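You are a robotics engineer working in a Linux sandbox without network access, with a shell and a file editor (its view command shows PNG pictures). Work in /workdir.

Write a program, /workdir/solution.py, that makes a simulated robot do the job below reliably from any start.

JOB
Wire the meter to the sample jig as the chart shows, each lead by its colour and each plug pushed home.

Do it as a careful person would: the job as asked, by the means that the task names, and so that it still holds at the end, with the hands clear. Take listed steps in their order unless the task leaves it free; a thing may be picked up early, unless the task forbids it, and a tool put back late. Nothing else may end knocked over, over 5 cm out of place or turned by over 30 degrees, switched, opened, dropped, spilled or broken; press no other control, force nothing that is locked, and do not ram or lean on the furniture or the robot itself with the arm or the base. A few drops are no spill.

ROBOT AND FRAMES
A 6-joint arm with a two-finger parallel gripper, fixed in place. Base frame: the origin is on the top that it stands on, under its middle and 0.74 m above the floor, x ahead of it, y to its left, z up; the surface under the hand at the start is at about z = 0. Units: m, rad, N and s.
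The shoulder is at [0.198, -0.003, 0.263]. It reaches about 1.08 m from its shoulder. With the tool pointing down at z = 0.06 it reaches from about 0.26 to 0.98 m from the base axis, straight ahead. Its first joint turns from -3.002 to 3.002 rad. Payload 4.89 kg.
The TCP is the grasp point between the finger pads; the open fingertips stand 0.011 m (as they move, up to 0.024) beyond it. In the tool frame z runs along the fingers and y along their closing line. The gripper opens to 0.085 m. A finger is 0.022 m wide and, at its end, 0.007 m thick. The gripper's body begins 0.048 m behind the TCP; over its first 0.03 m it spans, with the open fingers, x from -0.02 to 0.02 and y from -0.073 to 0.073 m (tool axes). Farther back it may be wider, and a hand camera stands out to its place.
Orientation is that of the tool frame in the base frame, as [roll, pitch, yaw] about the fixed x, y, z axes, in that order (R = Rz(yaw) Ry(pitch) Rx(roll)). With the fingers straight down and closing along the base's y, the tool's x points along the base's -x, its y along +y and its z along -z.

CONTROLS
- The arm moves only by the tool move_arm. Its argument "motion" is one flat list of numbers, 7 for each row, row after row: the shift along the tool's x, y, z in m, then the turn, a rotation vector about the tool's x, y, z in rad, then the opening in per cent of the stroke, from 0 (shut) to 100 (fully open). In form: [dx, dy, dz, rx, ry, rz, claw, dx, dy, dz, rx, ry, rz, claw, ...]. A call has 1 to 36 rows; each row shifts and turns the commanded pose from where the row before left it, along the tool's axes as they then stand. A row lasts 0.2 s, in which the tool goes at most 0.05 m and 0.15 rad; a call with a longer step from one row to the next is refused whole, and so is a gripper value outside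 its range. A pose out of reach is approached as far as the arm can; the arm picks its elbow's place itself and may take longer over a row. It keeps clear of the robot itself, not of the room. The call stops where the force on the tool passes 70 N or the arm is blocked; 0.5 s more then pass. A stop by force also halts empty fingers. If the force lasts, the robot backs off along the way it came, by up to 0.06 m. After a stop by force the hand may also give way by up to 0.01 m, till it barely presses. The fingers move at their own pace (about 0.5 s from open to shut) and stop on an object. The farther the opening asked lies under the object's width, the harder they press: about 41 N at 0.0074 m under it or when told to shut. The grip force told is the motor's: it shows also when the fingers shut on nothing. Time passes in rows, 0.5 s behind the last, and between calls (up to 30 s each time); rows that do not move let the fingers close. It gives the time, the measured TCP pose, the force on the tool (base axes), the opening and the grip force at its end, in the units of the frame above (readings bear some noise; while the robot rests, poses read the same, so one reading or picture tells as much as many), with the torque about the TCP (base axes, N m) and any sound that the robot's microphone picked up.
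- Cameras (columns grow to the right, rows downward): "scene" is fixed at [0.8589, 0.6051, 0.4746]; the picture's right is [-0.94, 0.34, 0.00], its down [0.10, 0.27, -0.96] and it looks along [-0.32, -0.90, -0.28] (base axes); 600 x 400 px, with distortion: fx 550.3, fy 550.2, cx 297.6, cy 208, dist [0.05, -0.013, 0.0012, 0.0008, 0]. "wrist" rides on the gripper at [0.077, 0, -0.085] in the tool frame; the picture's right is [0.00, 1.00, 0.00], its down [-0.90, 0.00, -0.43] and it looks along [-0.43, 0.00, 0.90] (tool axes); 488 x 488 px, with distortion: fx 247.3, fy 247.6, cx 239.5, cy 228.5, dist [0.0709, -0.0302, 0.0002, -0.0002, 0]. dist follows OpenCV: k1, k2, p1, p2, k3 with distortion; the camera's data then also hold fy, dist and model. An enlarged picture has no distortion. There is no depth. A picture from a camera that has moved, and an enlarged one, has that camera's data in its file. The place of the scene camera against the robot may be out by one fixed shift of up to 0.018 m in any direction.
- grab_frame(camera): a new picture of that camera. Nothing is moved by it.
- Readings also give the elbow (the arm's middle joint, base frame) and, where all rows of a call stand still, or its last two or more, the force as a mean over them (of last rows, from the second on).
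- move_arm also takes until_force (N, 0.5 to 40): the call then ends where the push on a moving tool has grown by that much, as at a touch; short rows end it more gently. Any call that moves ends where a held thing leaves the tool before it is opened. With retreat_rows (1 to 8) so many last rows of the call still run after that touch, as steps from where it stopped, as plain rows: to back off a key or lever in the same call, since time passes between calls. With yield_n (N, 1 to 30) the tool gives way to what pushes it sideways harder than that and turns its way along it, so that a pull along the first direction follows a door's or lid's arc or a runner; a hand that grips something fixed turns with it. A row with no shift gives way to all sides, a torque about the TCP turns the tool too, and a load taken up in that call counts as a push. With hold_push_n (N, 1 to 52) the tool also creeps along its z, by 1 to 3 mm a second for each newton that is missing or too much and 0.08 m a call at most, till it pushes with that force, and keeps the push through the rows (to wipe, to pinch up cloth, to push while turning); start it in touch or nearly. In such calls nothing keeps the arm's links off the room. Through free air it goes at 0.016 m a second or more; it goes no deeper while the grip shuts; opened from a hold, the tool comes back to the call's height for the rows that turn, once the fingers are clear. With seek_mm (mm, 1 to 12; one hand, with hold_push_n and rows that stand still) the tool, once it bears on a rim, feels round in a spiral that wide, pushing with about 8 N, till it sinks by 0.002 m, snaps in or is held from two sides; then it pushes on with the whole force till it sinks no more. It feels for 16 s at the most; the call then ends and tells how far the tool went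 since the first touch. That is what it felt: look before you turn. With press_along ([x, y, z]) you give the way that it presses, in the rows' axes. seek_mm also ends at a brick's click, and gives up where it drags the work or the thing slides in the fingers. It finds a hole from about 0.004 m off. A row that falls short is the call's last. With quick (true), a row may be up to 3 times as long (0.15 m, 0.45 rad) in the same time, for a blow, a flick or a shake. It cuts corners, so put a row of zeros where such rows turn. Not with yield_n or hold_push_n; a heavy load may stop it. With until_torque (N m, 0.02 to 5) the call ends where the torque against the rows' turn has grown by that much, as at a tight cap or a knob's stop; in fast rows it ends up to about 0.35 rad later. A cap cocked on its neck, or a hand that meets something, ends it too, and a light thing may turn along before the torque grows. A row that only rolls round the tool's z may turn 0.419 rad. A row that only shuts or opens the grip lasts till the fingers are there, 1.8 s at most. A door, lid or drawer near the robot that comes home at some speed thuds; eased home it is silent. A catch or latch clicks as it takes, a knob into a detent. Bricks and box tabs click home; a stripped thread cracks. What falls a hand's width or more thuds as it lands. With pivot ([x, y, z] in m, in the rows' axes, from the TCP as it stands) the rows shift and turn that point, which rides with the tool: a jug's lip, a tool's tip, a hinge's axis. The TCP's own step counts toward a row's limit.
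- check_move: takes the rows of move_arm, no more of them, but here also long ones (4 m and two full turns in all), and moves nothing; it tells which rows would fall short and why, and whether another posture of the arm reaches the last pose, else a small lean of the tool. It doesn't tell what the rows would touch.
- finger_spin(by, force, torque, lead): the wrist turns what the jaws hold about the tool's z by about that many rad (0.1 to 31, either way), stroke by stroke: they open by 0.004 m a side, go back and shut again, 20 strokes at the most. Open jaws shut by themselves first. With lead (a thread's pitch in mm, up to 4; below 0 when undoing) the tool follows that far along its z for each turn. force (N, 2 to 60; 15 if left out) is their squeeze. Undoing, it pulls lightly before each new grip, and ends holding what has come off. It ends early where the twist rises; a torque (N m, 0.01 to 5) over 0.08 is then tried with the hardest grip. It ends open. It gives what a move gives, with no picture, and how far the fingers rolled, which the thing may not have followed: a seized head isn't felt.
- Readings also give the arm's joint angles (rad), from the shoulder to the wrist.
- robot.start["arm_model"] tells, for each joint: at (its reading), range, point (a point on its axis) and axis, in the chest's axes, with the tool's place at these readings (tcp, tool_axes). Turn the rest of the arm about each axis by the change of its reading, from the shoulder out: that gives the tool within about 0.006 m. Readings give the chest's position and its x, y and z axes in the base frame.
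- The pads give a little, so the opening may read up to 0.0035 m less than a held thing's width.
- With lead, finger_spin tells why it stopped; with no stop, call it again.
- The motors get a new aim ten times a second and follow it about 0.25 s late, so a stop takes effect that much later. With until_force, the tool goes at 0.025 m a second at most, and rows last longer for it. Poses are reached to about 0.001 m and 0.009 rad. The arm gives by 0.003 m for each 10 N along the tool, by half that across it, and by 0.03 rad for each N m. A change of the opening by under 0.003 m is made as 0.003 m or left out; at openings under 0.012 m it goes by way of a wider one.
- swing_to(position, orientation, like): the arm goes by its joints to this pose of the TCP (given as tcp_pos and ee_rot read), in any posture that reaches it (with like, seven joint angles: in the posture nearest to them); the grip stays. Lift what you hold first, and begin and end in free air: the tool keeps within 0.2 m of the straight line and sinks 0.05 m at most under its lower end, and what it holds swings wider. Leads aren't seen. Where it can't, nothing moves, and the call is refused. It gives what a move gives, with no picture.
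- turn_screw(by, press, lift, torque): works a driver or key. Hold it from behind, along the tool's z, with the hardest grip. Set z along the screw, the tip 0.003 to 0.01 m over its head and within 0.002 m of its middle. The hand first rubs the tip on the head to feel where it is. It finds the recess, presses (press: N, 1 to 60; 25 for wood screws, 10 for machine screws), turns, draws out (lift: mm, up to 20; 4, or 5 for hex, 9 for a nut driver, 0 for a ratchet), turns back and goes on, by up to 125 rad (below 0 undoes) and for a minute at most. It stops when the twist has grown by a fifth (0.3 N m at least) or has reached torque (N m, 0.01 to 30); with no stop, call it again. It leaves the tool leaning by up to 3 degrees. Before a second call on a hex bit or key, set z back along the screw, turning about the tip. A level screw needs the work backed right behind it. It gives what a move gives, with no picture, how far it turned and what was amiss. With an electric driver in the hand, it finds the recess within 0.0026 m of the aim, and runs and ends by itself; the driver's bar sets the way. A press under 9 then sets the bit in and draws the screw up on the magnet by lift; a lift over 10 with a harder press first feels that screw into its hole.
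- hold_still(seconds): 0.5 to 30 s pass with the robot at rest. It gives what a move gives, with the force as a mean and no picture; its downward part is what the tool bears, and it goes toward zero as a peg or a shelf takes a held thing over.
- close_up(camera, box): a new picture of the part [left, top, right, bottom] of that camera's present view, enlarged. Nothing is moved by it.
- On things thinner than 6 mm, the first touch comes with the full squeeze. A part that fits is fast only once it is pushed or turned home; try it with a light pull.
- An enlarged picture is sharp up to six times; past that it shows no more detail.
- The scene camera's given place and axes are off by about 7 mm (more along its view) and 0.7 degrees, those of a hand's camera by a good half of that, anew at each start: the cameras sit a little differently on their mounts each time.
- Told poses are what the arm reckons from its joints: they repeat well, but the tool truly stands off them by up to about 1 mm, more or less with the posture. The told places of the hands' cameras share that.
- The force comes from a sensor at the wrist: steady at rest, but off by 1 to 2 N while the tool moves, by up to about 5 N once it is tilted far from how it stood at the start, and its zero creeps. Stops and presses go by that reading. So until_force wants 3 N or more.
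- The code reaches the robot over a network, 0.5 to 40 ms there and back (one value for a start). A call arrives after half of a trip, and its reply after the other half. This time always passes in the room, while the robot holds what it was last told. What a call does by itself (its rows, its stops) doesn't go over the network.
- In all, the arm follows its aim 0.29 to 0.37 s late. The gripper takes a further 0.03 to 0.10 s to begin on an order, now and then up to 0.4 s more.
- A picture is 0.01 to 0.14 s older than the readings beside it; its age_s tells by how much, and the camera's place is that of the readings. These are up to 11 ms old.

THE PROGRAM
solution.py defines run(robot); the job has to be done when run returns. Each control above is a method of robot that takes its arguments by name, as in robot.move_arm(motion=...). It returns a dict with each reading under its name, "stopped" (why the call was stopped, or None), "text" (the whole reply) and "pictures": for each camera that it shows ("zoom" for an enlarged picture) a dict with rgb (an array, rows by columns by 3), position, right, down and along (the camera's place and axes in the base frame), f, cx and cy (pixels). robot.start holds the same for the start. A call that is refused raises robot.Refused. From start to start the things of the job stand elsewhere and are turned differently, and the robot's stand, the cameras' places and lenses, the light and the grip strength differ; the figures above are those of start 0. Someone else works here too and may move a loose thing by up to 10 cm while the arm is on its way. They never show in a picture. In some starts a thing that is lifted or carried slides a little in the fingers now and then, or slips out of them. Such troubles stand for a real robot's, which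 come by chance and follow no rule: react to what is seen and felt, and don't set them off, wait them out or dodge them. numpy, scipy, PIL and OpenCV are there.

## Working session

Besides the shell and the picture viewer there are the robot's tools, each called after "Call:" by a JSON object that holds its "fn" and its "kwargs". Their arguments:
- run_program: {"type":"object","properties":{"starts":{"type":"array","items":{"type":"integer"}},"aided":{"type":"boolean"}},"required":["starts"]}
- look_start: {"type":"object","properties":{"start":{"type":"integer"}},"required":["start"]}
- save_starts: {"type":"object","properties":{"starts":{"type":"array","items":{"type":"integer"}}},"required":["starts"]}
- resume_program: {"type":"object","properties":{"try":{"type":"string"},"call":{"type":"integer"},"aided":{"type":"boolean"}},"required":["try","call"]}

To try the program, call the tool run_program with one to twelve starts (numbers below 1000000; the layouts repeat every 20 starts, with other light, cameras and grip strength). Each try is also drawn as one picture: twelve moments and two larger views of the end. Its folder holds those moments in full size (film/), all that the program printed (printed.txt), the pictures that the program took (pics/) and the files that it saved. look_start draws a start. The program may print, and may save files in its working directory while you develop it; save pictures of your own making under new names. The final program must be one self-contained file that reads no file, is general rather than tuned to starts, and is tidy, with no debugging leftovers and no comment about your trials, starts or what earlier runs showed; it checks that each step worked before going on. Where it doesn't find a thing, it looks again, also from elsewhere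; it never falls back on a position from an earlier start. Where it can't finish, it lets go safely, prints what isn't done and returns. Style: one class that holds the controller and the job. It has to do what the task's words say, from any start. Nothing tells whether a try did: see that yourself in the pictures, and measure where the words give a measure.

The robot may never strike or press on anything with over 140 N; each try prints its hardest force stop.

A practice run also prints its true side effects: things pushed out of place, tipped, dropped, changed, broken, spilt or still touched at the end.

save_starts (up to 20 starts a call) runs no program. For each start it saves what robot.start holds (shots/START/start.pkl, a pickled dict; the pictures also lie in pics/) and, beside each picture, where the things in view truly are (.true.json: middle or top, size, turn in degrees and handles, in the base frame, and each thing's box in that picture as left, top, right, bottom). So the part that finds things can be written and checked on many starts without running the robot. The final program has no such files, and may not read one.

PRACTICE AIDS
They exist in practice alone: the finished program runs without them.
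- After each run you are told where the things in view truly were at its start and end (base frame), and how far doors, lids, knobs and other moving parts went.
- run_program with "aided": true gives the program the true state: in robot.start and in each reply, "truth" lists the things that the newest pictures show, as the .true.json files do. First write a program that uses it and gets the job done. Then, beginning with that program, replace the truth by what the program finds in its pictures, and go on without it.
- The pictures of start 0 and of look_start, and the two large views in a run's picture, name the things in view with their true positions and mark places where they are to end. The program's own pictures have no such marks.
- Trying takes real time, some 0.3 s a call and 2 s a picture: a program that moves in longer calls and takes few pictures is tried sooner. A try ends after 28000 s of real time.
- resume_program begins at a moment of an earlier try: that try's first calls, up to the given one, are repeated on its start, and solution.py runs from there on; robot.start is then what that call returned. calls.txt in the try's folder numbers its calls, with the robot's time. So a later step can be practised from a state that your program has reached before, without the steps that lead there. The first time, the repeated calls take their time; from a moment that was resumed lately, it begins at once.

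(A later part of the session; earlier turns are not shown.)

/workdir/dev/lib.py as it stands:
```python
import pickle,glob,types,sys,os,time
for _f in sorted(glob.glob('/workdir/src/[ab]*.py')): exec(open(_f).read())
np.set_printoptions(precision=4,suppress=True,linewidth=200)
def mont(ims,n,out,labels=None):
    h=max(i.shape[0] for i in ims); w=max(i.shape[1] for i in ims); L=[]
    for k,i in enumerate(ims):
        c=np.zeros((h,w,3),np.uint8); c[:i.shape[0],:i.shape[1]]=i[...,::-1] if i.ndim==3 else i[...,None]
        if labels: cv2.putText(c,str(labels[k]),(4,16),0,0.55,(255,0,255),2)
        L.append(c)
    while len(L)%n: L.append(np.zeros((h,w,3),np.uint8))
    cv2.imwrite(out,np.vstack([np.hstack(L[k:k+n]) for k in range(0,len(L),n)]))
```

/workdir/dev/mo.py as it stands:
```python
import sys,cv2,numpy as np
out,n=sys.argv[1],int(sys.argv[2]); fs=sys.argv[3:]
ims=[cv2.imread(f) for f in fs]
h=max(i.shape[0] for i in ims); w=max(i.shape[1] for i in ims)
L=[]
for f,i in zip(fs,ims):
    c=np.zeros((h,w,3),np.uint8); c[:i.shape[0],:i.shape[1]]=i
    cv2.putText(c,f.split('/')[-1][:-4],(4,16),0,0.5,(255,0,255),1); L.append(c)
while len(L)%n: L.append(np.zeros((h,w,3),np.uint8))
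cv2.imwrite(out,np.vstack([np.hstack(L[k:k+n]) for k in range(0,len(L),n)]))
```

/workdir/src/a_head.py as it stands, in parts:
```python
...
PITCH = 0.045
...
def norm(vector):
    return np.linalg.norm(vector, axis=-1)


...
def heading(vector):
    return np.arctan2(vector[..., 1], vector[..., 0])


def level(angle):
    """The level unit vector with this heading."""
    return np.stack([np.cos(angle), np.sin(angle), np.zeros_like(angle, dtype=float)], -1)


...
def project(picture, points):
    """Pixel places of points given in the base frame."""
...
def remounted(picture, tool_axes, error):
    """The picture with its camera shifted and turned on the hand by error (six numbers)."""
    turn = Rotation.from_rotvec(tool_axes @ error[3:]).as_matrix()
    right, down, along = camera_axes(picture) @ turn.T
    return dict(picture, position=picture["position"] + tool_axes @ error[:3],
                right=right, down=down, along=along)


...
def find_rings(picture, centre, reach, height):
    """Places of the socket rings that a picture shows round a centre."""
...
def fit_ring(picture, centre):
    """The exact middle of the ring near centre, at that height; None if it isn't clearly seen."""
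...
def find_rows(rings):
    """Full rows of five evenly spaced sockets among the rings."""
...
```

Call:
{"fn": "run_program", "kwargs": {"starts": [10,11,12,13,14,15,16,17,18], "aided": true}}

```text
start 10: the program ran to its end; ended at 84 s after 80 calls; force stops 0; side effects: none; picture: runs/008_start10/film.png
truly, at the start (base frame, m): red lead middle [0.517, -0.57, 0.003]; red plug middle [0.418, -0.807, 0.006], turned 146.0 degrees; red plug middle [0.511, -0.309, 0.006], turned 12.0 degrees; yellow lead middle [0.452, -0.535, 0.004]; yellow plug middle [0.463, -0.793, 0.007], turned -10.0 degrees; yellow plug middle [0.455, -0.276, 0.006], turned 168.0 degrees; blue lead middle [0.483, -0.458, 0.003]; blue plug middle [0.495, -0.723, 0.01], turned -171.0 degrees; blue plug middle [0.518, -0.193, 0.006], turned -12.0 degrees; black lead middle [0.357, -0.378, 0.003]; black plug middle [0.376, -0.642, 0.007], turned -167.0 degrees; black plug middle [0.321, -0.122, 0.007], turned 27.0 degrees; green lead middle [0.374, -0.461, 0.003]; green plug middle [0.372, -0.729, 0.007], turned -176.0 degrees; green plug middle [0.376, -0.193, 0.007], turned -9.0 degrees; wiring chart middle [-0.077, -0.543, 0.133], turned 68.0 degrees
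truly, at the end (base frame, m): red lead middle [0.517, -0.57, 0.003]; red plug middle [0.418, -0.807, 0.006], turned 146.0 degrees; red plug middle [0.511, -0.309, 0.006], turned 12.0 degrees; yellow lead middle [0.452, -0.535, 0.004]; yellow plug middle [0.463, -0.793, 0.007], turned -10.0 degrees; yellow plug middle [0.455, -0.276, 0.006], turned 168.0 degrees; blue lead middle [0.483, -0.458, 0.003]; blue plug middle [0.495, -0.723, 0.01], turned -171.0 degrees; blue plug middle [0.518, -0.193, 0.006], turned -12.0 degrees; black lead middle [0.357, -0.378, 0.003]; black plug middle [0.376, -0.642, 0.007], turned -167.0 degrees; black plug middle [0.321, -0.122, 0.007], turned 27.0 degrees; green lead middle [0.374, -0.461, 0.003]; green plug middle [0.372, -0.729, 0.007], turned -176.0 degrees; green plug middle [0.376, -0.193, 0.007], turned -9.0 degrees
True
True
True
real 100.35387396812439

start 11: the program ran to its end; ended at 83 s after 80 calls; force stops 0; side effects: none; picture: runs/008_start11/film.png
truly, at the start (base frame, m): red lead middle [0.502, -0.448, 0.003]; red plug middle [0.491, -0.715, 0.007], turned -25.0 degrees; red plug middle [0.513, -0.18, 0.007], turned -68.0 degrees; yellow lead middle [0.514, -0.6, 0.003]; yellow plug middle [0.503, -0.868, 0.006], turned -3.0 degrees; yellow plug middle [0.525, -0.332, 0.006], turned 178.0 degrees; blue lead middle [0.455, -0.522, 0.003]; blue plug middle [0.475, -0.789, 0.006], turned 4.0 degrees; blue plug middle [0.435, -0.255, 0.006], turned -175.0 degrees; black lead middle [0.388, -0.495, 0.003]; black plug middle [0.39, -0.763, 0.007], turned -173.0 degrees; black plug middle [0.385, -0.227, 0.007], turned -176.0 degrees; green lead middle [0.346, -0.572, 0.003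]; green plug middle [0.353, -0.84, 0.007], turned -175.0 degrees; green plug middle [0.338, -0.304, 0.007], turned -34.0 degrees; wiring chart middle [0.014, -0.555, 0.133], turned 89.0 degrees
truly, at the end (base frame, m): red lead middle [0.502, -0.448, 0.003]; red plug middle [0.491, -0.715, 0.007], turned -25.0 degrees; red plug middle [0.513, -0.18, 0.007], turned -68.0 degrees; yellow lead middle [0.514, -0.6, 0.003]; yellow plug middle [0.503, -0.868, 0.006], turned -3.0 degrees; yellow plug middle [0.525, -0.332, 0.006], turned 178.0 degrees; blue lead middle [0.455, -0.522, 0.003]; blue plug middle [0.475, -0.789, 0.006], turned 4.0 degrees; blue plug middle [0.435, -0.255, 0.006], turned -175.0 degrees; black lead middle [0.388, -0.495, 0.003]; black plug middle [0.39, -0.763, 0.007], turned -173.0 degrees; black plug middle [0.385, -0.227, 0.007], turned -176.0 degrees; green lead middle [0.346, -0.572, 0.003]; green plug middle [0.353, -0.84, 0.007], turned -175.0 degrees; green plug middle [0.338, -0.304, 0.007], turned -34.0 degrees
True
True
True
real 98.86468172073364

start 12: the program ran to its end; ended at 81 s after 77 calls; force stops 0; side effects: none; picture: runs/008_start12/film.png
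truly, at the start (base frame, m): red lead middle [0.529, -0.534, 0.003]; red plug middle [0.508, -0.801, 0.007], turned -18.0 degrees; red plug middle [0.551, -0.267, 0.007], turned -84.0 degrees; yellow lead middle [0.522, -0.414, 0.003]; yellow plug middle [0.514, -0.681, 0.006], turned -3.0 degrees; yellow plug middle [0.53, -0.146, 0.006], turned 179.0 degrees; blue lead middle [0.481, -0.417, 0.003]; blue plug middle [0.469, -0.685, 0.006], turned -3.0 degrees; blue plug middle [0.493, -0.15, 0.006], turned 178.0 degrees; black lead middle [0.448, -0.549, 0.005]; black plug middle [0.416, -0.784, 0.006], turned 26.0 degrees; black plug middle [0.425, -0.328, 0.006], turned -138.0 degrees; green lead middle [0.417, -0.472, 0.003]; green plug middle [0.436, -0.739, 0.007], turned 180.0 degrees; green plug middle [0.398, -0.204, 0.007], turned 0.0 degrees
truly, at the end (base frame, m): red lead middle [0.529, -0.534, 0.003]; red plug middle [0.508, -0.801, 0.007], turned -18.0 degrees; red plug middle [0.551, -0.267, 0.007], turned -84.0 degrees; yellow lead middle [0.522, -0.414, 0.003]; yellow plug middle [0.514, -0.681, 0.006], turned -3.0 degrees; yellow plug middle [0.53, -0.146, 0.006], turned 179.0 degrees; blue lead middle [0.481, -0.417, 0.003]; blue plug middle [0.469, -0.685, 0.006], turned -3.0 degrees; blue plug middle [0.493, -0.15, 0.006], turned 178.0 degrees; black lead middle [0.448, -0.549, 0.005]; black plug middle [0.416, -0.784, 0.006], turned 26.0 degrees; black plug middle [0.425, -0.328, 0.006], turned -138.0 degrees; green lead middle [0.417, -0.472, 0.003]; green plug middle [0.436, -0.739, 0.007], turned 180.0 degrees; green plug middle [0.398, -0.204, 0.007], turned 0.0 degrees
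True
True
True
real 100.91305804252625

start 13: the program ran to its end; ended at 81 s after 80 calls; force stops 0; side effects: none; picture: runs/008_start13/film.png
truly, at the start (base frame, m): red lead middle [0.518, -0.498, 0.003]; red plug middle [0.523, -0.766, 0.007], turned -7.0 degrees; red plug middle [0.513, -0.23, 0.007], turned -114.0 degrees; yellow lead middle [0.485, -0.412, 0.003]; yellow plug middle [0.492, -0.68, 0.006], turned 1.0 degrees; yellow plug middle [0.477, -0.144, 0.006], turned -178.0 degrees; blue lead middle [0.435, -0.413, 0.003]; blue plug middle [0.433, -0.681, 0.006], turned -1.0 degrees; blue plug middle [0.435, -0.145, 0.006], turned -180.0 degrees; black lead middle [0.374, -0.506, 0.003]; black plug middle [0.363, -0.774, 0.007], turned -176.0 degrees; black plug middle [0.386, -0.239, 0.007], turned -180.0 degrees; green lead middle [0.35, -0.431, 0.003]; green plug middle [0.331, -0.699, 0.007], turned 179.0 degrees; green plug middle [0.367, -0.164, 0.007], turned -43.0 degrees; wiring chart middle [0.013, -0.493, 0.133], turned 95.0 degrees
truly, at the end (base frame, m): red lead middle [0.518, -0.498, 0.003]; red plug middle [0.523, -0.766, 0.007], turned -7.0 degrees; red plug middle [0.513, -0.23, 0.007], turned -114.0 degrees; yellow lead middle [0.485, -0.412, 0.003]; yellow plug middle [0.492, -0.68, 0.006], turned 1.0 degrees; yellow plug middle [0.477, -0.144, 0.006], turned -178.0 degrees; blue lead middle [0.435, -0.413, 0.003]; blue plug middle [0.435, -0.145, 0.006], turned -180.0 degrees; black lead middle [0.374, -0.506, 0.003]; black plug middle [0.386, -0.239, 0.007], turned -180.0 degrees; green lead middle [0.35, -0.431, 0.003]; green plug middle [0.331, -0.699, 0.007], turned 179.0 degrees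; green plug middle [0.367, -0.164, 0.007], turned -43.0 degrees
True
True
True
real 97.93720388412476

start 14: the program ran to its end; ended at 79 s after 80 calls; force stops 0; side effects: none; picture: runs/008_start14/film.png
truly, at the start (base frame, m): red lead middle [0.596, -0.504, 0.003]; red plug middle [0.589, -0.772, 0.007], turned -10.0 degrees; red plug middle [0.602, -0.236, 0.007], turned -117.0 degrees; yellow lead middle [0.555, -0.435, 0.003]; yellow plug middle [0.555, -0.703, 0.006], turned -1.0 degrees; yellow plug middle [0.555, -0.167, 0.006], turned -179.0 degrees; blue lead middle [0.521, -0.45, 0.003]; blue plug middle [0.521, -0.718, 0.006], turned -1.0 degrees; blue plug middle [0.521, -0.182, 0.006], turned -179.0 degrees; black lead middle [0.504, -0.558, 0.003]; black plug middle [0.502, -0.827, 0.007], turned -175.0 degrees; black plug middle [0.511, -0.29, 0.007], turned 179.0 degrees; green lead middle [0.472, -0.449, 0.003]; green plug middle [0.473, -0.717, 0.007], turned -176.0 degrees; green plug middle [0.469, -0.181, 0.007], turned -35.0 degrees
truly, at the end (base frame, m): red lead middle [0.596, -0.504, 0.003]; red plug middle [0.589, -0.772, 0.007], turned -10.0 degrees; red plug middle [0.602, -0.236, 0.007], turned -117.0 degrees; yellow lead middle [0.555, -0.435, 0.003]; yellow plug middle [0.555, -0.703, 0.006], turned -1.0 degrees; yellow plug middle [0.555, -0.167, 0.006], turned -179.0 degrees; blue lead middle [0.521, -0.45, 0.003]; blue plug middle [0.521, -0.718, 0.006], turned -1.0 degrees; blue plug middle [0.521, -0.182, 0.006], turned -179.0 degrees; black lead middle [0.504, -0.558, 0.003]; black plug middle [0.502, -0.827, 0.007], turned -175.0 degrees; black plug middle [0.511, -0.29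, 0.007], turned 179.0 degrees; green lead middle [0.472, -0.449, 0.003]; green plug middle [0.473, -0.717, 0.007], turned -176.0 degrees; green plug middle [0.469, -0.181, 0.007], turned -35.0 degrees
True
True
True
real 97.46408486366272

start 15: the program ran to its end; ended at 78 s after 80 calls; force stops 0; side effects: none; picture: runs/008_start15/film.png
truly, at the start (base frame, m): red lead middle [0.576, -0.354, 0.003]; red plug middle [0.588, -0.622, 0.007], turned -6.0 degrees; red plug middle [0.564, -0.086, 0.007], turned -113.0 degrees; yellow lead middle [0.555, -0.435, 0.003]; yellow plug middle [0.555, -0.703, 0.006], turned -1.0 degrees; yellow plug middle [0.555, -0.167, 0.006], turned -179.0 degrees; blue lead middle [0.521, -0.45, 0.003]; blue plug middle [0.521, -0.718, 0.006], turned -1.0 degrees; blue plug middle [0.521, -0.182, 0.006], turned -179.0 degrees; black lead middle [0.488, -0.435, 0.003]; black plug middle [0.488, -0.703, 0.007], turned -174.0 degrees; black plug middle [0.488, -0.167, 0.007], turned -177.0 degrees; green lead middle [0.456, -0.477, 0.003]; green plug middle [0.453, -0.745, 0.007], turned -177.0 degrees; green plug middle [0.458, -0.209, 0.007], turned -36.0 degrees
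truly, at the end (base frame, m): red lead middle [0.576, -0.354, 0.003]; red plug middle [0.588, -0.622, 0.007], turned -6.0 degrees; red plug middle [0.564, -0.086, 0.007], turned -113.0 degrees; yellow lead middle [0.555, -0.435, 0.003]; yellow plug middle [0.555, -0.703, 0.006], turned -1.0 degrees; yellow plug middle [0.555, -0.167, 0.006], turned -179.0 degrees; blue lead middle [0.521, -0.45, 0.003]; blue plug middle [0.521, -0.718, 0.006], turned -1.0 degrees; blue plug middle [0.521, -0.182, 0.006], turned -179.0 degrees; black lead middle [0.488, -0.435, 0.003]; black plug middle [0.488, -0.703, 0.007], turned -174.0 degrees; black plug middle [0.488, -0.167, 0.007], turned -177.0 degrees; green lead middle [0.456, -0.477, 0.003]; green plug middle [0.453, -0.745, 0.007], turned -177.0 degrees; green plug middle [0.458, -0.209, 0.007], turned -36.0 degrees
True
True
True
real 93.73887896537781

start 16: the program ran to its end; ended at 80 s after 80 calls; force stops 0; side effects: none; picture: runs/008_start16/film.png
truly, at the start (base frame, m): red lead middle [0.613, -0.476, 0.003]; red plug middle [0.605, -0.744, 0.007], turned -10.0 degrees; red plug middle [0.62, -0.208, 0.007], turned -117.0 degrees; yellow lead middle [0.511, -0.342, 0.004]; yellow plug middle [0.555, -0.605, 0.006], turned 6.0 degrees; yellow plug middle [0.477, -0.078, 0.006], turned -172.0 degrees; blue lead middle [0.433, -0.358, 0.003]; blue plug middle [0.432, -0.626, 0.006], turned -1.0 degrees; blue plug middle [0.433, -0.09, 0.006], turned -179.0 degrees; black lead middle [0.517, -0.422, 0.003]; black plug middle [0.507, -0.68, 0.007], turned -171.0 degrees; black plug middle [0.532, -0.171, 0.007], turned 20.0 degrees; green lead middle [0.468, -0.556, 0.003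]; green plug middle [0.489, -0.823, 0.007], turned -172.0 degrees; green plug middle [0.447, -0.289, 0.007], turned -4.0 degrees
truly, at the end (base frame, m): red lead middle [0.613, -0.476, 0.003]; red plug middle [0.605, -0.744, 0.007], turned -10.0 degrees; red plug middle [0.62, -0.208, 0.007], turned -117.0 degrees; yellow lead middle [0.511, -0.342, 0.004]; yellow plug middle [0.555, -0.605, 0.006], turned 6.0 degrees; yellow plug middle [0.477, -0.078, 0.006], turned -172.0 degrees; blue lead middle [0.433, -0.358, 0.003]; blue plug middle [0.432, -0.626, 0.006], turned -1.0 degrees; blue plug middle [0.433, -0.09, 0.006], turned -179.0 degrees; black lead middle [0.517, -0.422, 0.003]; black plug middle [0.507, -0.68, 0.007], turned -171.0 degrees; black plug middle [0.532, -0.171, 0.007], turned 20.0 degrees; green lead middle [0.468, -0.556, 0.003]; green plug middle [0.489, -0.823, 0.007], turned -172.0 degrees; green plug middle [0.447, -0.289, 0.007], turned -4.0 degrees
True
True
True
real 98.9235565662384

start 17: the program ran to its end; ended at 81 s after 80 calls; force stops 0; side effects: none; picture: runs/008_start17/film.png
truly, at the start (base frame, m): red lead middle [0.607, -0.478, 0.003]; red plug middle [0.615, -0.746, 0.007], turned -7.0 degrees; red plug middle [0.599, -0.21, 0.007], turned -114.0 degrees; yellow lead middle [0.553, -0.276, 0.003]; yellow plug middle [0.549, -0.544, 0.006], turned -1.0 degrees; yellow plug middle [0.555, -0.008, 0.006], turned 180.0 degrees; blue lead middle [0.518, -0.462, 0.003]; blue plug middle [0.504, -0.729, 0.006], turned -3.0 degrees; blue plug middle [0.531, -0.194, 0.006], turned 178.0 degrees; black lead middle [0.454, -0.427, 0.003]; black plug middle [0.412, -0.692, 0.006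], turned -18.0 degrees; black plug middle [0.489, -0.162, 0.006], turned 171.0 degrees; green lead middle [0.48, -0.33, 0.003]; green plug middle [0.446, -0.596, 0.007], turned -180.0 degrees; green plug middle [0.515, -0.064, 0.007], turned -154.0 degrees; wiring chart middle [0.024, -0.435, 0.133], turned 86.0 degrees
truly, at the end (base frame, m): red lead middle [0.607, -0.478, 0.003]; red plug middle [0.615, -0.746, 0.007], turned -7.0 degrees; red plug middle [0.599, -0.21, 0.007], turned -114.0 degrees; yellow lead middle [0.553, -0.276, 0.003]; yellow plug middle [0.549, -0.544, 0.006], turned -1.0 degrees; yellow plug middle [0.555, -0.008, 0.006], turned 180.0 degrees; blue lead middle [0.518, -0.462, 0.003]; blue plug middle [0.531, -0.194, 0.006], turned 178.0 degrees; black lead middle [0.454, -0.427, 0.003]; black plug middle [0.489, -0.162, 0.006], turned 171.0 degrees; green lead middle [0.48, -0.33, 0.003]; green plug middle [0.515, -0.064, 0.007], turned -154.0 degrees
True
True
True
real 98.06315660476685

start 18: the program ran to its end; ended at 80 s after 80 calls; force stops 0; side effects: none; picture: runs/008_start18/film.png
truly, at the start (base frame, m): red lead middle [0.502, -0.58, 0.003]; red plug middle [0.454, -0.841, 0.006], turned 2.0 degrees; red plug middle [0.523, -0.316, 0.006], turned -174.0 degrees; yellow lead middle [0.553, -0.473, 0.003]; yellow plug middle [0.56, -0.741, 0.006], turned 1.0 degrees; yellow plug middle [0.545, -0.205, 0.006], turned -176.0 degrees; blue lead middle [0.487, -0.498, 0.004]; blue plug middle [0.516, -0.762, 0.006], turned -171.0 degrees; blue plug middle [0.487, -0.232, 0.006], turned 2.0 degrees; black lead middle [0.406, -0.414, 0.004]; black plug middle [0.424, -0.68, 0.006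], turned -3.0 degrees; black plug middle [0.391, -0.148, 0.006], turned -175.0 degrees; green lead middle [0.419, -0.538, 0.003]; green plug middle [0.392, -0.796, 0.007], turned -170.0 degrees; green plug middle [0.418, -0.284, 0.006], turned 22.0 degrees; wiring chart middle [0.006, -0.468, 0.133], turned 81.0 degrees
truly, at the end (base frame, m): red lead middle [0.502, -0.58, 0.003]; red plug middle [0.454, -0.841, 0.006], turned 2.0 degrees; red plug middle [0.523, -0.316, 0.006], turned -174.0 degrees; yellow lead middle [0.553, -0.473, 0.003]; yellow plug middle [0.56, -0.741, 0.006], turned 1.0 degrees; yellow plug middle [0.545, -0.205, 0.006], turned -176.0 degrees; blue lead middle [0.487, -0.498, 0.004]; blue plug middle [0.516, -0.762, 0.006], turned -171.0 degrees; blue plug middle [0.487, -0.232, 0.006], turned 2.0 degrees; black lead middle [0.406, -0.414, 0.004]; black plug middle [0.424, -0.68, 0.006], turned -3.0 degrees; black plug middle [0.391, -0.148, 0.006], turned -175.0 degrees; green lead middle [0.419, -0.538, 0.003]; green plug middle [0.392, -0.796, 0.007], turned -170.0 degrees; green plug middle [0.418, -0.284, 0.006], turned 22.0 degrees
True
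True
True
real 99.07518267631531
```

```bash
cd /workdir && cat >> dev/lib.py <<'EOF'
def load(s):
    f=sorted(glob.glob('/workdir/runs/00[678]_start%d/data.pkl'%s))[-1]
    return pickle.load(open(f,'rb'))
EOF
cat > dev/t1.py <<'EOF'
exec(open('/workdir/dev/lib.py').read())
D=load(10)
ims=[c[1]['rgb'] for c in D['cal']]+[c[1]['rgb'] for c in D['map']]
mont(ims,4,'view/a.png')
print({k:(v if k!='rgb' else v.shape) for k,v in D['cal'][0][2].items()})
print({k:(v if k!='rgb' else v.shape) for k,v in D['cal'][0][1].items()})
EOF
python dev/t1.py
```

```text
{'position': array([ 0.1776, -0.3065,  0.3684]), 'right': array([ 0.0093,  1.    , -0.0001]), 'down': array([ 0.904 , -0.0083,  0.4274]), 'along': array([ 0.4274, -0.0041, -0.904 ]), 'f': 983.1, 'cx': 245.7, 'cy': 431.0, 'age_s': 0.044, 'rgb': (488, 488, 3)}
{'position': array([ 0.1776, -0.3065,  0.3684]), 'right': array([ 0.0093,  1.    , -0.0001]), 'down': array([ 0.904 , -0.0084,  0.4274]), 'along': array([ 0.4274, -0.0041, -0.904 ]), 'f': 247.3, 'cx': 239.5, 'cy': 228.5, 'fy': 247.6, 'dist': array([ 0.0709, -0.0302,  0.0002, -0.0002,  0.    ]), 'model': 'radial', 'age_s': 0.037, 'rgb': (488, 488, 3)}
```

View /workdir/view/a.png

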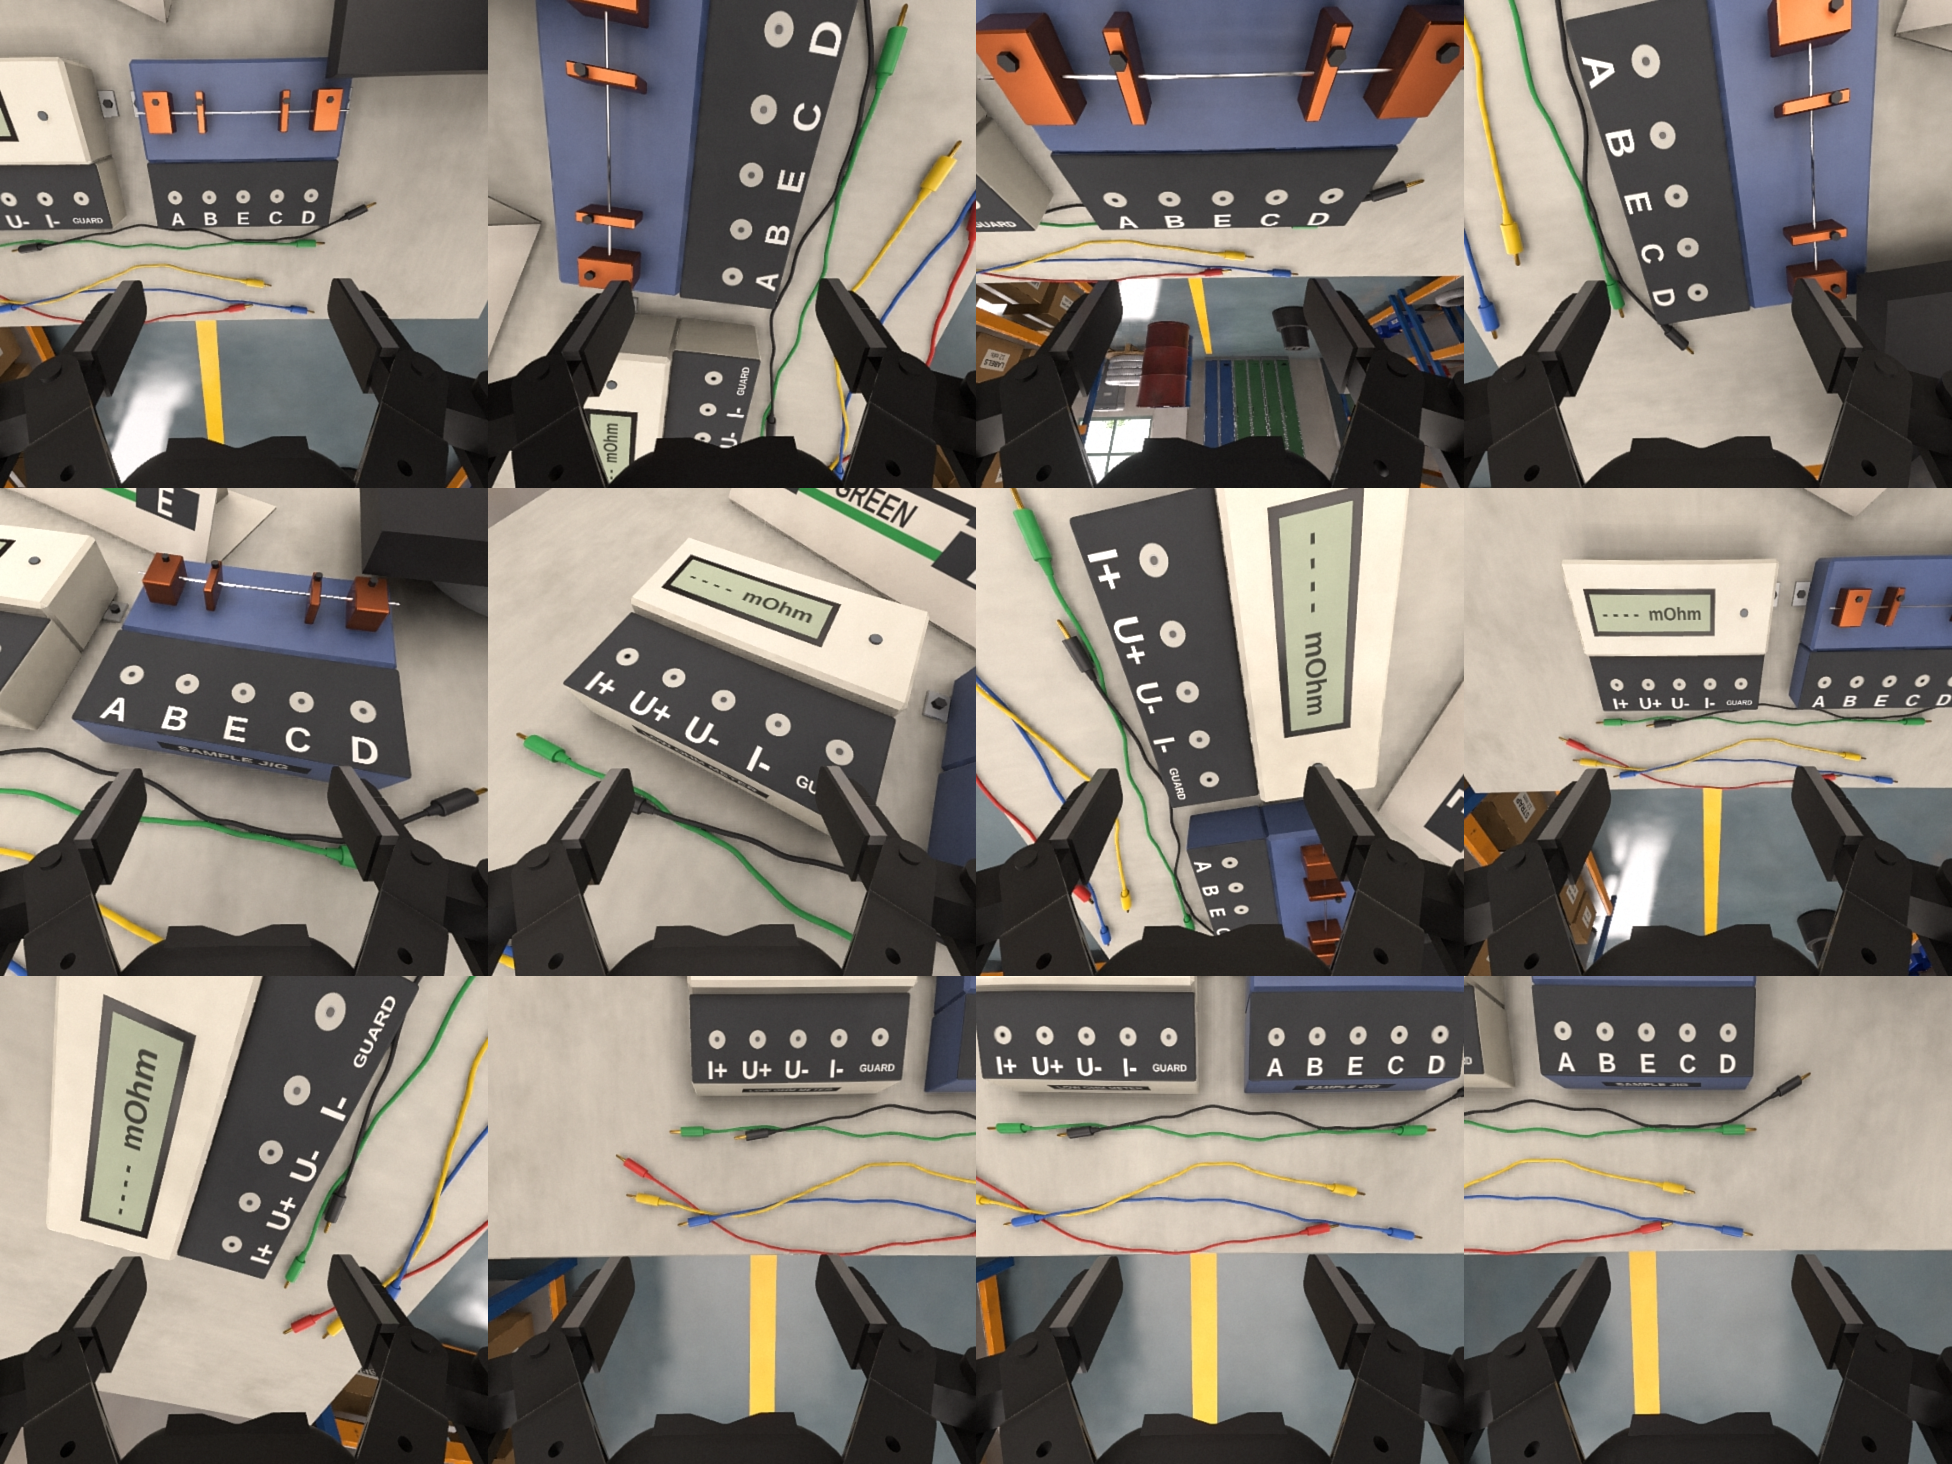

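```bash
cd /workdir && cat > dev/t2.py <<'EOF'
exec(open('/workdir/dev/lib.py').read())
def observe(pic,S):
    rings=find_rings(pic,S.mean(0),0.33,S[0,2])
    if not len(rings): return np.zeros(0,int),np.zeros((0,2))
    d=norm(S[:,None]-rings); K=[];P=[]
    for k in range(10):
        if d[k].min()<0.018:
            c=fit_ring(pic,rings[d[k].argmin()])
            if c is not None: K.append(k);P.append(project(pic,c))
    return np.array(K,int),np.array(P).reshape(-1,2)
def socks(y):
    return np.c_[np.vstack([y[0:2]+PITCH*np.outer(np.arange(5)-2,level(y[2])[:2]),y[3:5]+PITCH*np.outer(np.arange(5)-2,level(y[5])[:2])]),np.full(10,y[6])]
def ba(obs,S,sp=0.0004,sr=0.0008):
    n=len(obs)
    def res(x):
        X=socks(x[6:13]); e=[]; N=x[13:].reshape(n,6)
        for (pic,R,k,uv),w in zip(obs,N):
            p=remounted(pic,R,x[:6]+w); e.append(((project(p,X[k])-uv)*norm(X[k]-p['position'])[:,None]/p['f']).ravel()/0.0001)
        return np.r_[np.concatenate(e),x[:3]/0.004,x[3:6]/0.007,(N/np.repeat([sp,sr],3)).ravel()]
    h=heading(S[9]-S[0])
    r=least_squares(res,np.r_[np.zeros(6),S[2,:2],h,S[7,:2],h,S[0,2],np.zeros(6*n)],x_scale=0.001)
    C=np.linalg.inv(r.jac.T@r.jac)
    return r.x[:6],socks(r.x[6:13]),r,np.sqrt(np.diag(C))[:13]
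if __name__=='__main__':
  out={}
  for s in range(20):
    D=load(s); S=D['S']
    # register on first view
    pic=D['cal'][0][1]; rows=find_rows(find_rings(pic,S.mean(0),0.4,0.05))
    sh=[r.mean(0)-S[k:k+5].mean(0) for r in rows for k in (0,5) if norm(r.mean(0)-S[k:k+5].mean(0))<0.1]
    S=S+np.mean(sh,0)
    R=[]
    for which in (1,2):
        obs=[(c[which],c[0][1],*observe(c[which],S)) for c in D['cal']]; obs=[o for o in obs if len(o[2])>1]
        cal,X,r,sd=ba(obs,S); m=sum(2*len(o[2]) for o in obs)
        print(s,which,[len(o[2]) for o in obs],'rms %.3f nuis %.2f'%(np.sqrt(np.mean(r.fun[:m]**2))*0.1,np.sqrt(np.mean(r.fun[m+6:]**2))),np.round(cal*1000,1),np.round(X[[2,7]].ravel()*1000,1))
        R.append((cal,X))
    out[s]=R
  print(np.round(sd*1000,2))
  pickle.dump(out,open('dev/cal.pkl','wb'))
EOF
time python dev/t2.py
```

```text
0 1 [6, 7, 5, 4, 7, 5] rms 0.025 nuis 0.19 [-3.5 -0.7  5.  -4.9 -4.2  1.6] [ 329.9 -650.3   48.8  330.  -350.5   48.8]
0 2 [3, 4, 3, 3, 3, 3] rms 0.010 nuis 0.13 [-3.5 -0.5  5.  -2.8 -3.4  2.4] [ 329.9 -650.4   48.8  330.  -350.5   48.8]
1 1 [8, 7, 5, 5, 5, 5, 7] rms 0.030 nuis 0.31 [-2.9  0.4  6.4 -1.  -1.6  5.5] [ 379.8 -599.8   48.5  379.6 -299.9   48.5]Traceback (most recent call last):
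  File "/workdir/dev/t2.py", line 35, in <module>
    cal,X,r,sd=ba(obs,S); m=sum(2*len(o[2]) for o in obs)
               ~~^^^^^^^
  File "/workdir/dev/t2.py", line 22, in ba
    C=np.linalg.inv(r.jac.T@r.jac)
    ainv = _umath_linalg.inv(a, signature=signature)
    raise LinAlgError("Singular matrix")
numpy.linalg.LinAlgError: Singular matrix

real	0m4.242s
user	0m4.443s
sys	0m0.354s
```

```bash
cd /workdir && sed -i 's/np.linalg.inv(r.jac.T@r.jac)/np.linalg.pinv(r.jac.T@r.jac)/' dev/t2.py && time python dev/t2.py; grep -c skip runs/00[78]*/printed.txt | tr '\n' ' '; grep -h skip runs/00[78]*/printed.txt | sort | uniq -c
```

```text
0 1 [6, 7, 5, 4, 7, 5] rms 0.025 nuis 0.19 [-3.5 -0.7  5.  -4.9 -4.2  1.6] [ 329.9 -650.3   48.8  330.  -350.5   48.8]
0 2 [3, 4, 3, 3, 3, 3] rms 0.010 nuis 0.13 [-3.5 -0.5  5.  -2.8 -3.4  2.4] [ 329.9 -650.4   48.8  330.  -350.5   48.8]
1 1 [8, 7, 5, 5, 5, 5, 7] rms 0.030 nuis 0.31 [-2.9  0.4  6.4 -1.  -1.6  5.5] [ 379.8 -599.8   48.5  379.6 -299.9   48.5]
1 2 [4, 3, 4, 3, 3] rms 0.017 nuis 0.21 [-2.9 -0.5  6.4 -3.4 -0.9  3.9] [9914.1 8471.1   48.6  379.7 -299.7   48.6]
2 1 [7, 6, 5, 5, 5, 5, 6, 10, 5] rms 0.042 nuis 0.37 [-0.5  2.3 -3.7 -0.3 -8.3 -3.2] [ 379.7 -600.2   48.1  379.9 -300.3   48.1]
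2 2 [3, 3, 3, 3, 3, 3, 4, 3, 3] rms 0.018 nuis 0.20 [-0.5  2.5 -3.7  1.4 -7.1 -1.3] [ 379.7 -600.3   48.1  379.9 -300.3   48.1]
3 1 [7, 6, 5, 5, 6, 5, 7, 9, 5] rms 0.033 nuis 0.34 [ 0.9 -3.7 -4.6 -7.4  1.7  1.5] [ 280.2 -549.2   48.5  280.3 -249.4   48.5]
3 2 [3, 3, 3, 3, 3, 3, 3, 3, 3] rms 0.012 nuis 0.19 [ 1.1 -3.8 -4.6 -6.8  2.   1.7] [ 280.3 -549.3   48.6  280.3 -249.2   48.6]
4 1 [8, 7, 5, 5, 6, 5, 7, 9, 4] rms 0.029 nuis 0.34 [ 4.9 -3.4 -1.9  0.  -7.7 -7.6] [ 330.3 -650.3   48.7  330.5 -350.5   48.7]
4 2 [4, 3, 4, 4, 4, 4, 4, 4, 4] rms 0.019 nuis 0.16 [ 5.1 -4.  -1.9 -1.6 -7.9 -6.6] [ 330.5 -650.3   48.7  330.5 -350.4   48.7]
5 1 [8, 6, 5, 5, 5, 5, 7, 9, 5] rms 0.038 nuis 0.26 [ 1.4 -2.  -3.6 -4.6  3.5 -1.8] [ 380.3 -600.5   48.7  380.3 -300.6   48.7]
5 2 [3, 3, 3, 3, 3, 3, 3, 3, 3] rms 0.008 nuis 0.15 [ 1.7 -2.1 -3.6 -3.9  3.5 -1.5] [ 380.3 -600.5   48.8  380.3 -300.6   48.8]
6 1 [8, 7, 5, 5, 6, 5, 8, 9, 5] rms 0.032 nuis 0.26 [ 0.9 -2.6  0.2 -6.1 -8.5  2.7] [ 379.7 -500.4   48.1  379.6 -200.6   48.1]
6 2 [3, 3, 3, 3, 3, 3, 3, 3, 3] rms 0.009 nuis 0.13 [ 0.8 -2.9  0.1 -5.6 -6.7  1. ] [ 379.7 -500.4   48.1  379.6 -200.4   48.1]
7 1 [8, 4, 5, 5, 5, 5, 6, 9] rms 0.035 nuis 0.25 [-4.3  0.4 -2.7 -0.7 -9.1  1.7] [ 280.1 -599.3   48.   280.1 -299.4   48. ]
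7 2 [3, 4, 3, 3, 3, 3, 4, 4] rms 0.017 nuis 0.17 [-4.4  0.1 -2.7 -0.8 -7.7  2.5] [ 280.2 -599.3   48.   280.1 -299.4   48. ]
8 1 [7, 7, 5, 5, 5, 5, 8, 9, 5] rms 0.034 nuis 0.30 [-1.2  1.6  4.5 -8.5  0.6  4.8] [ 279.5 -650.2   48.7  279.3 -350.3   48.7]
8 2 [3, 3, 3, 3, 3, 3, 3, 3, 3] rms 0.013 nuis 0.15 [-1.2  1.5  4.5 -7.2  1.7  2.9] [ 279.4 -650.1   48.7  279.4 -350.3   48.7]
9 1 [7, 7, 5, 4, 5, 5, 8, 9, 5] rms 0.033 nuis 0.29 [-3.5  2.7  4.7  3.5  1.6 -2.1] [ 330.3 -648.9   48.3  330.2 -349.    48.3]
9 2 [4, 3, 4, 4, 4, 3, 3, 3, 3] rms 0.009 nuis 0.15 [-3.3  2.5  4.8  3.4  1.7 -1. ] [ 330.3 -649.    48.3  330.2 -348.9   48.3]
10 1 [8, 7, 5, 5, 5, 5, 8, 9, 5] rms 0.029 nuis 0.37 [ -0.    0.8   4.2 -10.    0.4   2.7] [ 279.8 -599.4   48.4  279.6 -299.5   48.4]
10 2 [3, 3, 3, 3, 3, 3, 4, 3, 3] rms 0.017 nuis 0.26 [ 0.2  0.5  4.1 -9.8  0.7  1.7] [ 279.8 -599.4   48.5  279.7 -299.4   48.5]
11 1 [8, 7, 5, 5, 6, 4, 7, 9, 4] rms 0.038 nuis 0.48 [ 1.9 -0.6 -1.4 -4.5  0.1  6.8] [ 278.8 -650.4   47.8  279.  -350.5   47.8]
11 2 [3, 3, 3, 3, 3, 3, 4, 4, 4] rms 0.027 nuis 0.21 [ 2.2 -0.8 -1.4 -3.5 -0.2  5.1] [ 278.8 -650.4   47.8  279.  -350.5   47.8]
12 1 [7, 6, 5, 5, 6, 5, 7, 9, 5] rms 0.035 nuis 0.39 [-0.6 -0.8 -4.  -4.3 -2.3  4.7] [ 329.7 -599.3   48.5  329.3 -299.4   48.5]
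12 2 [3, 3, 3, 3, 3, 3, 3, 3, 3] rms 0.013 nuis 0.25 [-0.5 -0.9 -4.  -3.1 -1.7  3.1] [ 329.6 -599.3   48.5  329.4 -299.3   48.5]
13 1 [8, 7, 5, 5, 6, 5, 7, 9, 4] rms 0.034 nuis 0.29 [ 0.3  2.8 -1.6 -0.2  3.1 -0.2] [ 279.  -550.    48.   278.9 -250.1   48. ]
13 2 [3, 3, 3, 3, 3, 3, 4, 4, 4] rms 0.014 nuis 0.17 [ 0.6  2.4 -1.6 -0.8  2.8  0.5] [ 279.  -549.9   48.1  279.  -250.1   48.1]
14 1 [7, 7, 5, 5, 5, 5, 8, 9, 5] rms 0.033 nuis 0.35 [-2.3 -1.7  8.3  1.7 -6.1 -0.7] [ 379.3 -600.7   48.7  379.4 -300.8   48.7]
14 2 [3, 3, 3, 3, 3, 3, 3, 3, 3] rms 0.007 nuis 0.15 [-2.  -2.   8.3  1.8 -6.3 -1.5] [ 379.3 -600.7   48.7  379.5 -300.7   48.7]
15 1 [8, 7, 5, 5, 6, 5, 7, 9, 5] rms 0.039 nuis 0.65 [-3.9 -4.7  0.8  4.2 -3.9  0.8] [ 381.3 -600.2   49.1  381.5 -300.4   49.1]
15 2 [3, 3, 3, 3, 3, 3, 3, 3, 3] rms 0.029 nuis 0.40 [-4.1 -5.   0.7  3.9 -2.5  1.5] [ 381.4 -600.4   49.   381.5 -300.2   49. ]
16 1 [6, 6, 5, 4, 5, 2, 8, 9] rms 0.032 nuis 0.29 [-9.7  2.4  6.8 -8.   2.6  9. ] [ 380.7 -599.3   48.3  380.4 -299.3   48.3]
16 2 [3, 4, 3, 3, 3, 3, 4, 3] rms 0.017 nuis 0.18 [-9.5  2.4  6.8 -6.3  3.1  7. ] [ 380.7 -599.5   48.4  380.5 -299.3   48.4]
17 1 [7, 6, 5, 5, 5, 5, 7, 9, 5] rms 0.027 nuis 0.32 [-4.9  1.  -2.   3.  -2.9 -1.8] [ 380.4 -498.9   48.5  380.3 -199.    48.5]
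17 2 [3, 3, 3, 3, 3, 3, 3, 3, 3] rms 0.009 nuis 0.19 [-4.6  0.7 -2.   2.4 -3.1  0.6] [ 380.5 -499.    48.5  380.3 -198.9   48.5]
18 1 [7, 7, 5, 5, 5, 5, 8, 9, 5] rms 0.031 nuis 0.32 [-1.5  5.7  2.4  1.6 -0.   3.3] [ 329.9 -650.7   48.3  329.9 -350.8   48.3]
18 2 [3, 3, 3, 3, 3, 3, 3, 3, 3] rms 0.011 nuis 0.17 [-1.3  5.4  2.4  2.1  0.3  2.7] [ 329.9 -650.6   48.3  329.9 -350.9   48.3]
19 1 [8, 8, 5, 5, 8, 5] rms 0.030 nuis 0.25 [ 1.5  1.5  4.4  4.3 -2.  -1.8] [ 692.6 -224.9   48.5  480.1  -13.3   48.5]
19 2 [3, 3, 3, 3, 4, 3] rms 0.013 nuis 0.12 [ 1.8  1.   4.5  2.6 -2.4 -1.7] [ 692.6 -224.9   48.5  480.1  -13.1   48.5]
[0.53 0.7  0.98 3.09 2.48 4.68 0.32 0.31 4.78 0.28 0.27 5.   0.94]
runs/007_start1/printed.txt:0 runs/007_start2/printed.txt:0 runs/007_start3/printed.txt:0 runs/007_start4/printed.txt:0 runs/007_start5/printed.txt:0 runs/007_start6/printed.txt:0 runs/007_start7/printed.txt:0 runs/007_start8/printed.txt:0 runs/007_start9/printed.txt:0 runs/008_start10/printed.txt:0 runs/008_start11/printed.txt:0 runs/008_start12/printed.txt:0 runs/008_start13/printed.txt:0 runs/008_start14/printed.txt:0 runs/008_start15/printed.txt:0 runs/008_start16/printed.txt:0 runs/008_start17/printed.txt:0 runs/008_start18/printed.txt:0 /workdir/dev/t2.py:23: RuntimeWarning: invalid value encountered in sqrt
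  return r.x[:6],socks(r.x[6:13]),r,np.sqrt(np.diag(C))[:13]

real	0m47.499s
user	0m53.681s
sys	0m2.622s
```

```bash
cd /workdir && cat > dev/t3.py <<'EOF'
__name__='x'
exec(open('/workdir/dev/t2.py').read())
C=pickle.load(open('dev/cal.pkl','rb')); ims=[];lab=[]
for s in (1,7,16):
    D=load(s); S=C[s][0][1]
    for i,c in enumerate(D['cal']):
        for which in (1,2):
            k,_=observe(c[which],S)
            if len(k)<2 or (len(k)<3): ims.append(c[which]['rgb']); lab.append('%d %d %d n%d r%d'%(s,i,which,len(k),len(find_rings(c[which],S.mean(0),0.33,S[0,2]))))
    print(s,len(D['cal']))
print(lab)
if ims: mont(ims[:8],4,'view/a.png',lab)
EOF
python dev/t3.py
```

```text
1 9
7 9
16 9
['1 5 2 n2 r3', '16 4 1 n0 r5', '16 4 2 n0 r3', '16 5 1 n0 r5', '16 5 2 n0 r3']
```

```bash
cd /workdir && ls runs/004_start15/pics/*.png | tr '\n' ' '; python dev/mo.py view/a.png 4 $(ls runs/004_start15/pics/*.png | sed -n 2,13p)
```

```text
runs/004_start15/pics/000_scene.png runs/004_start15/pics/000_wrist.png runs/004_start15/pics/001_scene.png runs/004_start15/pics/007_wrist.png runs/004_start15/pics/013_zoom.png runs/004_start15/pics/015_wrist.png runs/004_start15/pics/016_zoom.png runs/004_start15/pics/018_scene.png runs/004_start15/pics/019_zoom.png runs/004_start15/pics/021_scene.png runs/004_start15/pics/023_wrist.png runs/004_start15/pics/024_zoom.png runs/004_start15/pics/025_zoom.png runs/004_start15/pics/029_zoom.png runs/004_start15/pics/032_wrist.png runs/004_start15/pics/033_scene.png runs/004_start15/pics/034_scene.png runs/004_start15/pics/040_wrist.png runs/004_start15/pics/046_zoom.png runs/004_start15/pics/048_wrist.png runs/004_start15/pics/049_zoom.png runs/004_start15/pics/051_scene.png runs/004_start15/pics/052_zoom.png runs/004_start15/pics/054_scene.png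 runs/004_start15/pics/056_wrist.png runs/004_start15/pics/057_zoom.png runs/004_start15/pics/058_zoom.png runs/004_start15/pics/062_zoom.png runs/004_start15/pics/065_wrist.png runs/004_start15/pics/066_scene.png 
```

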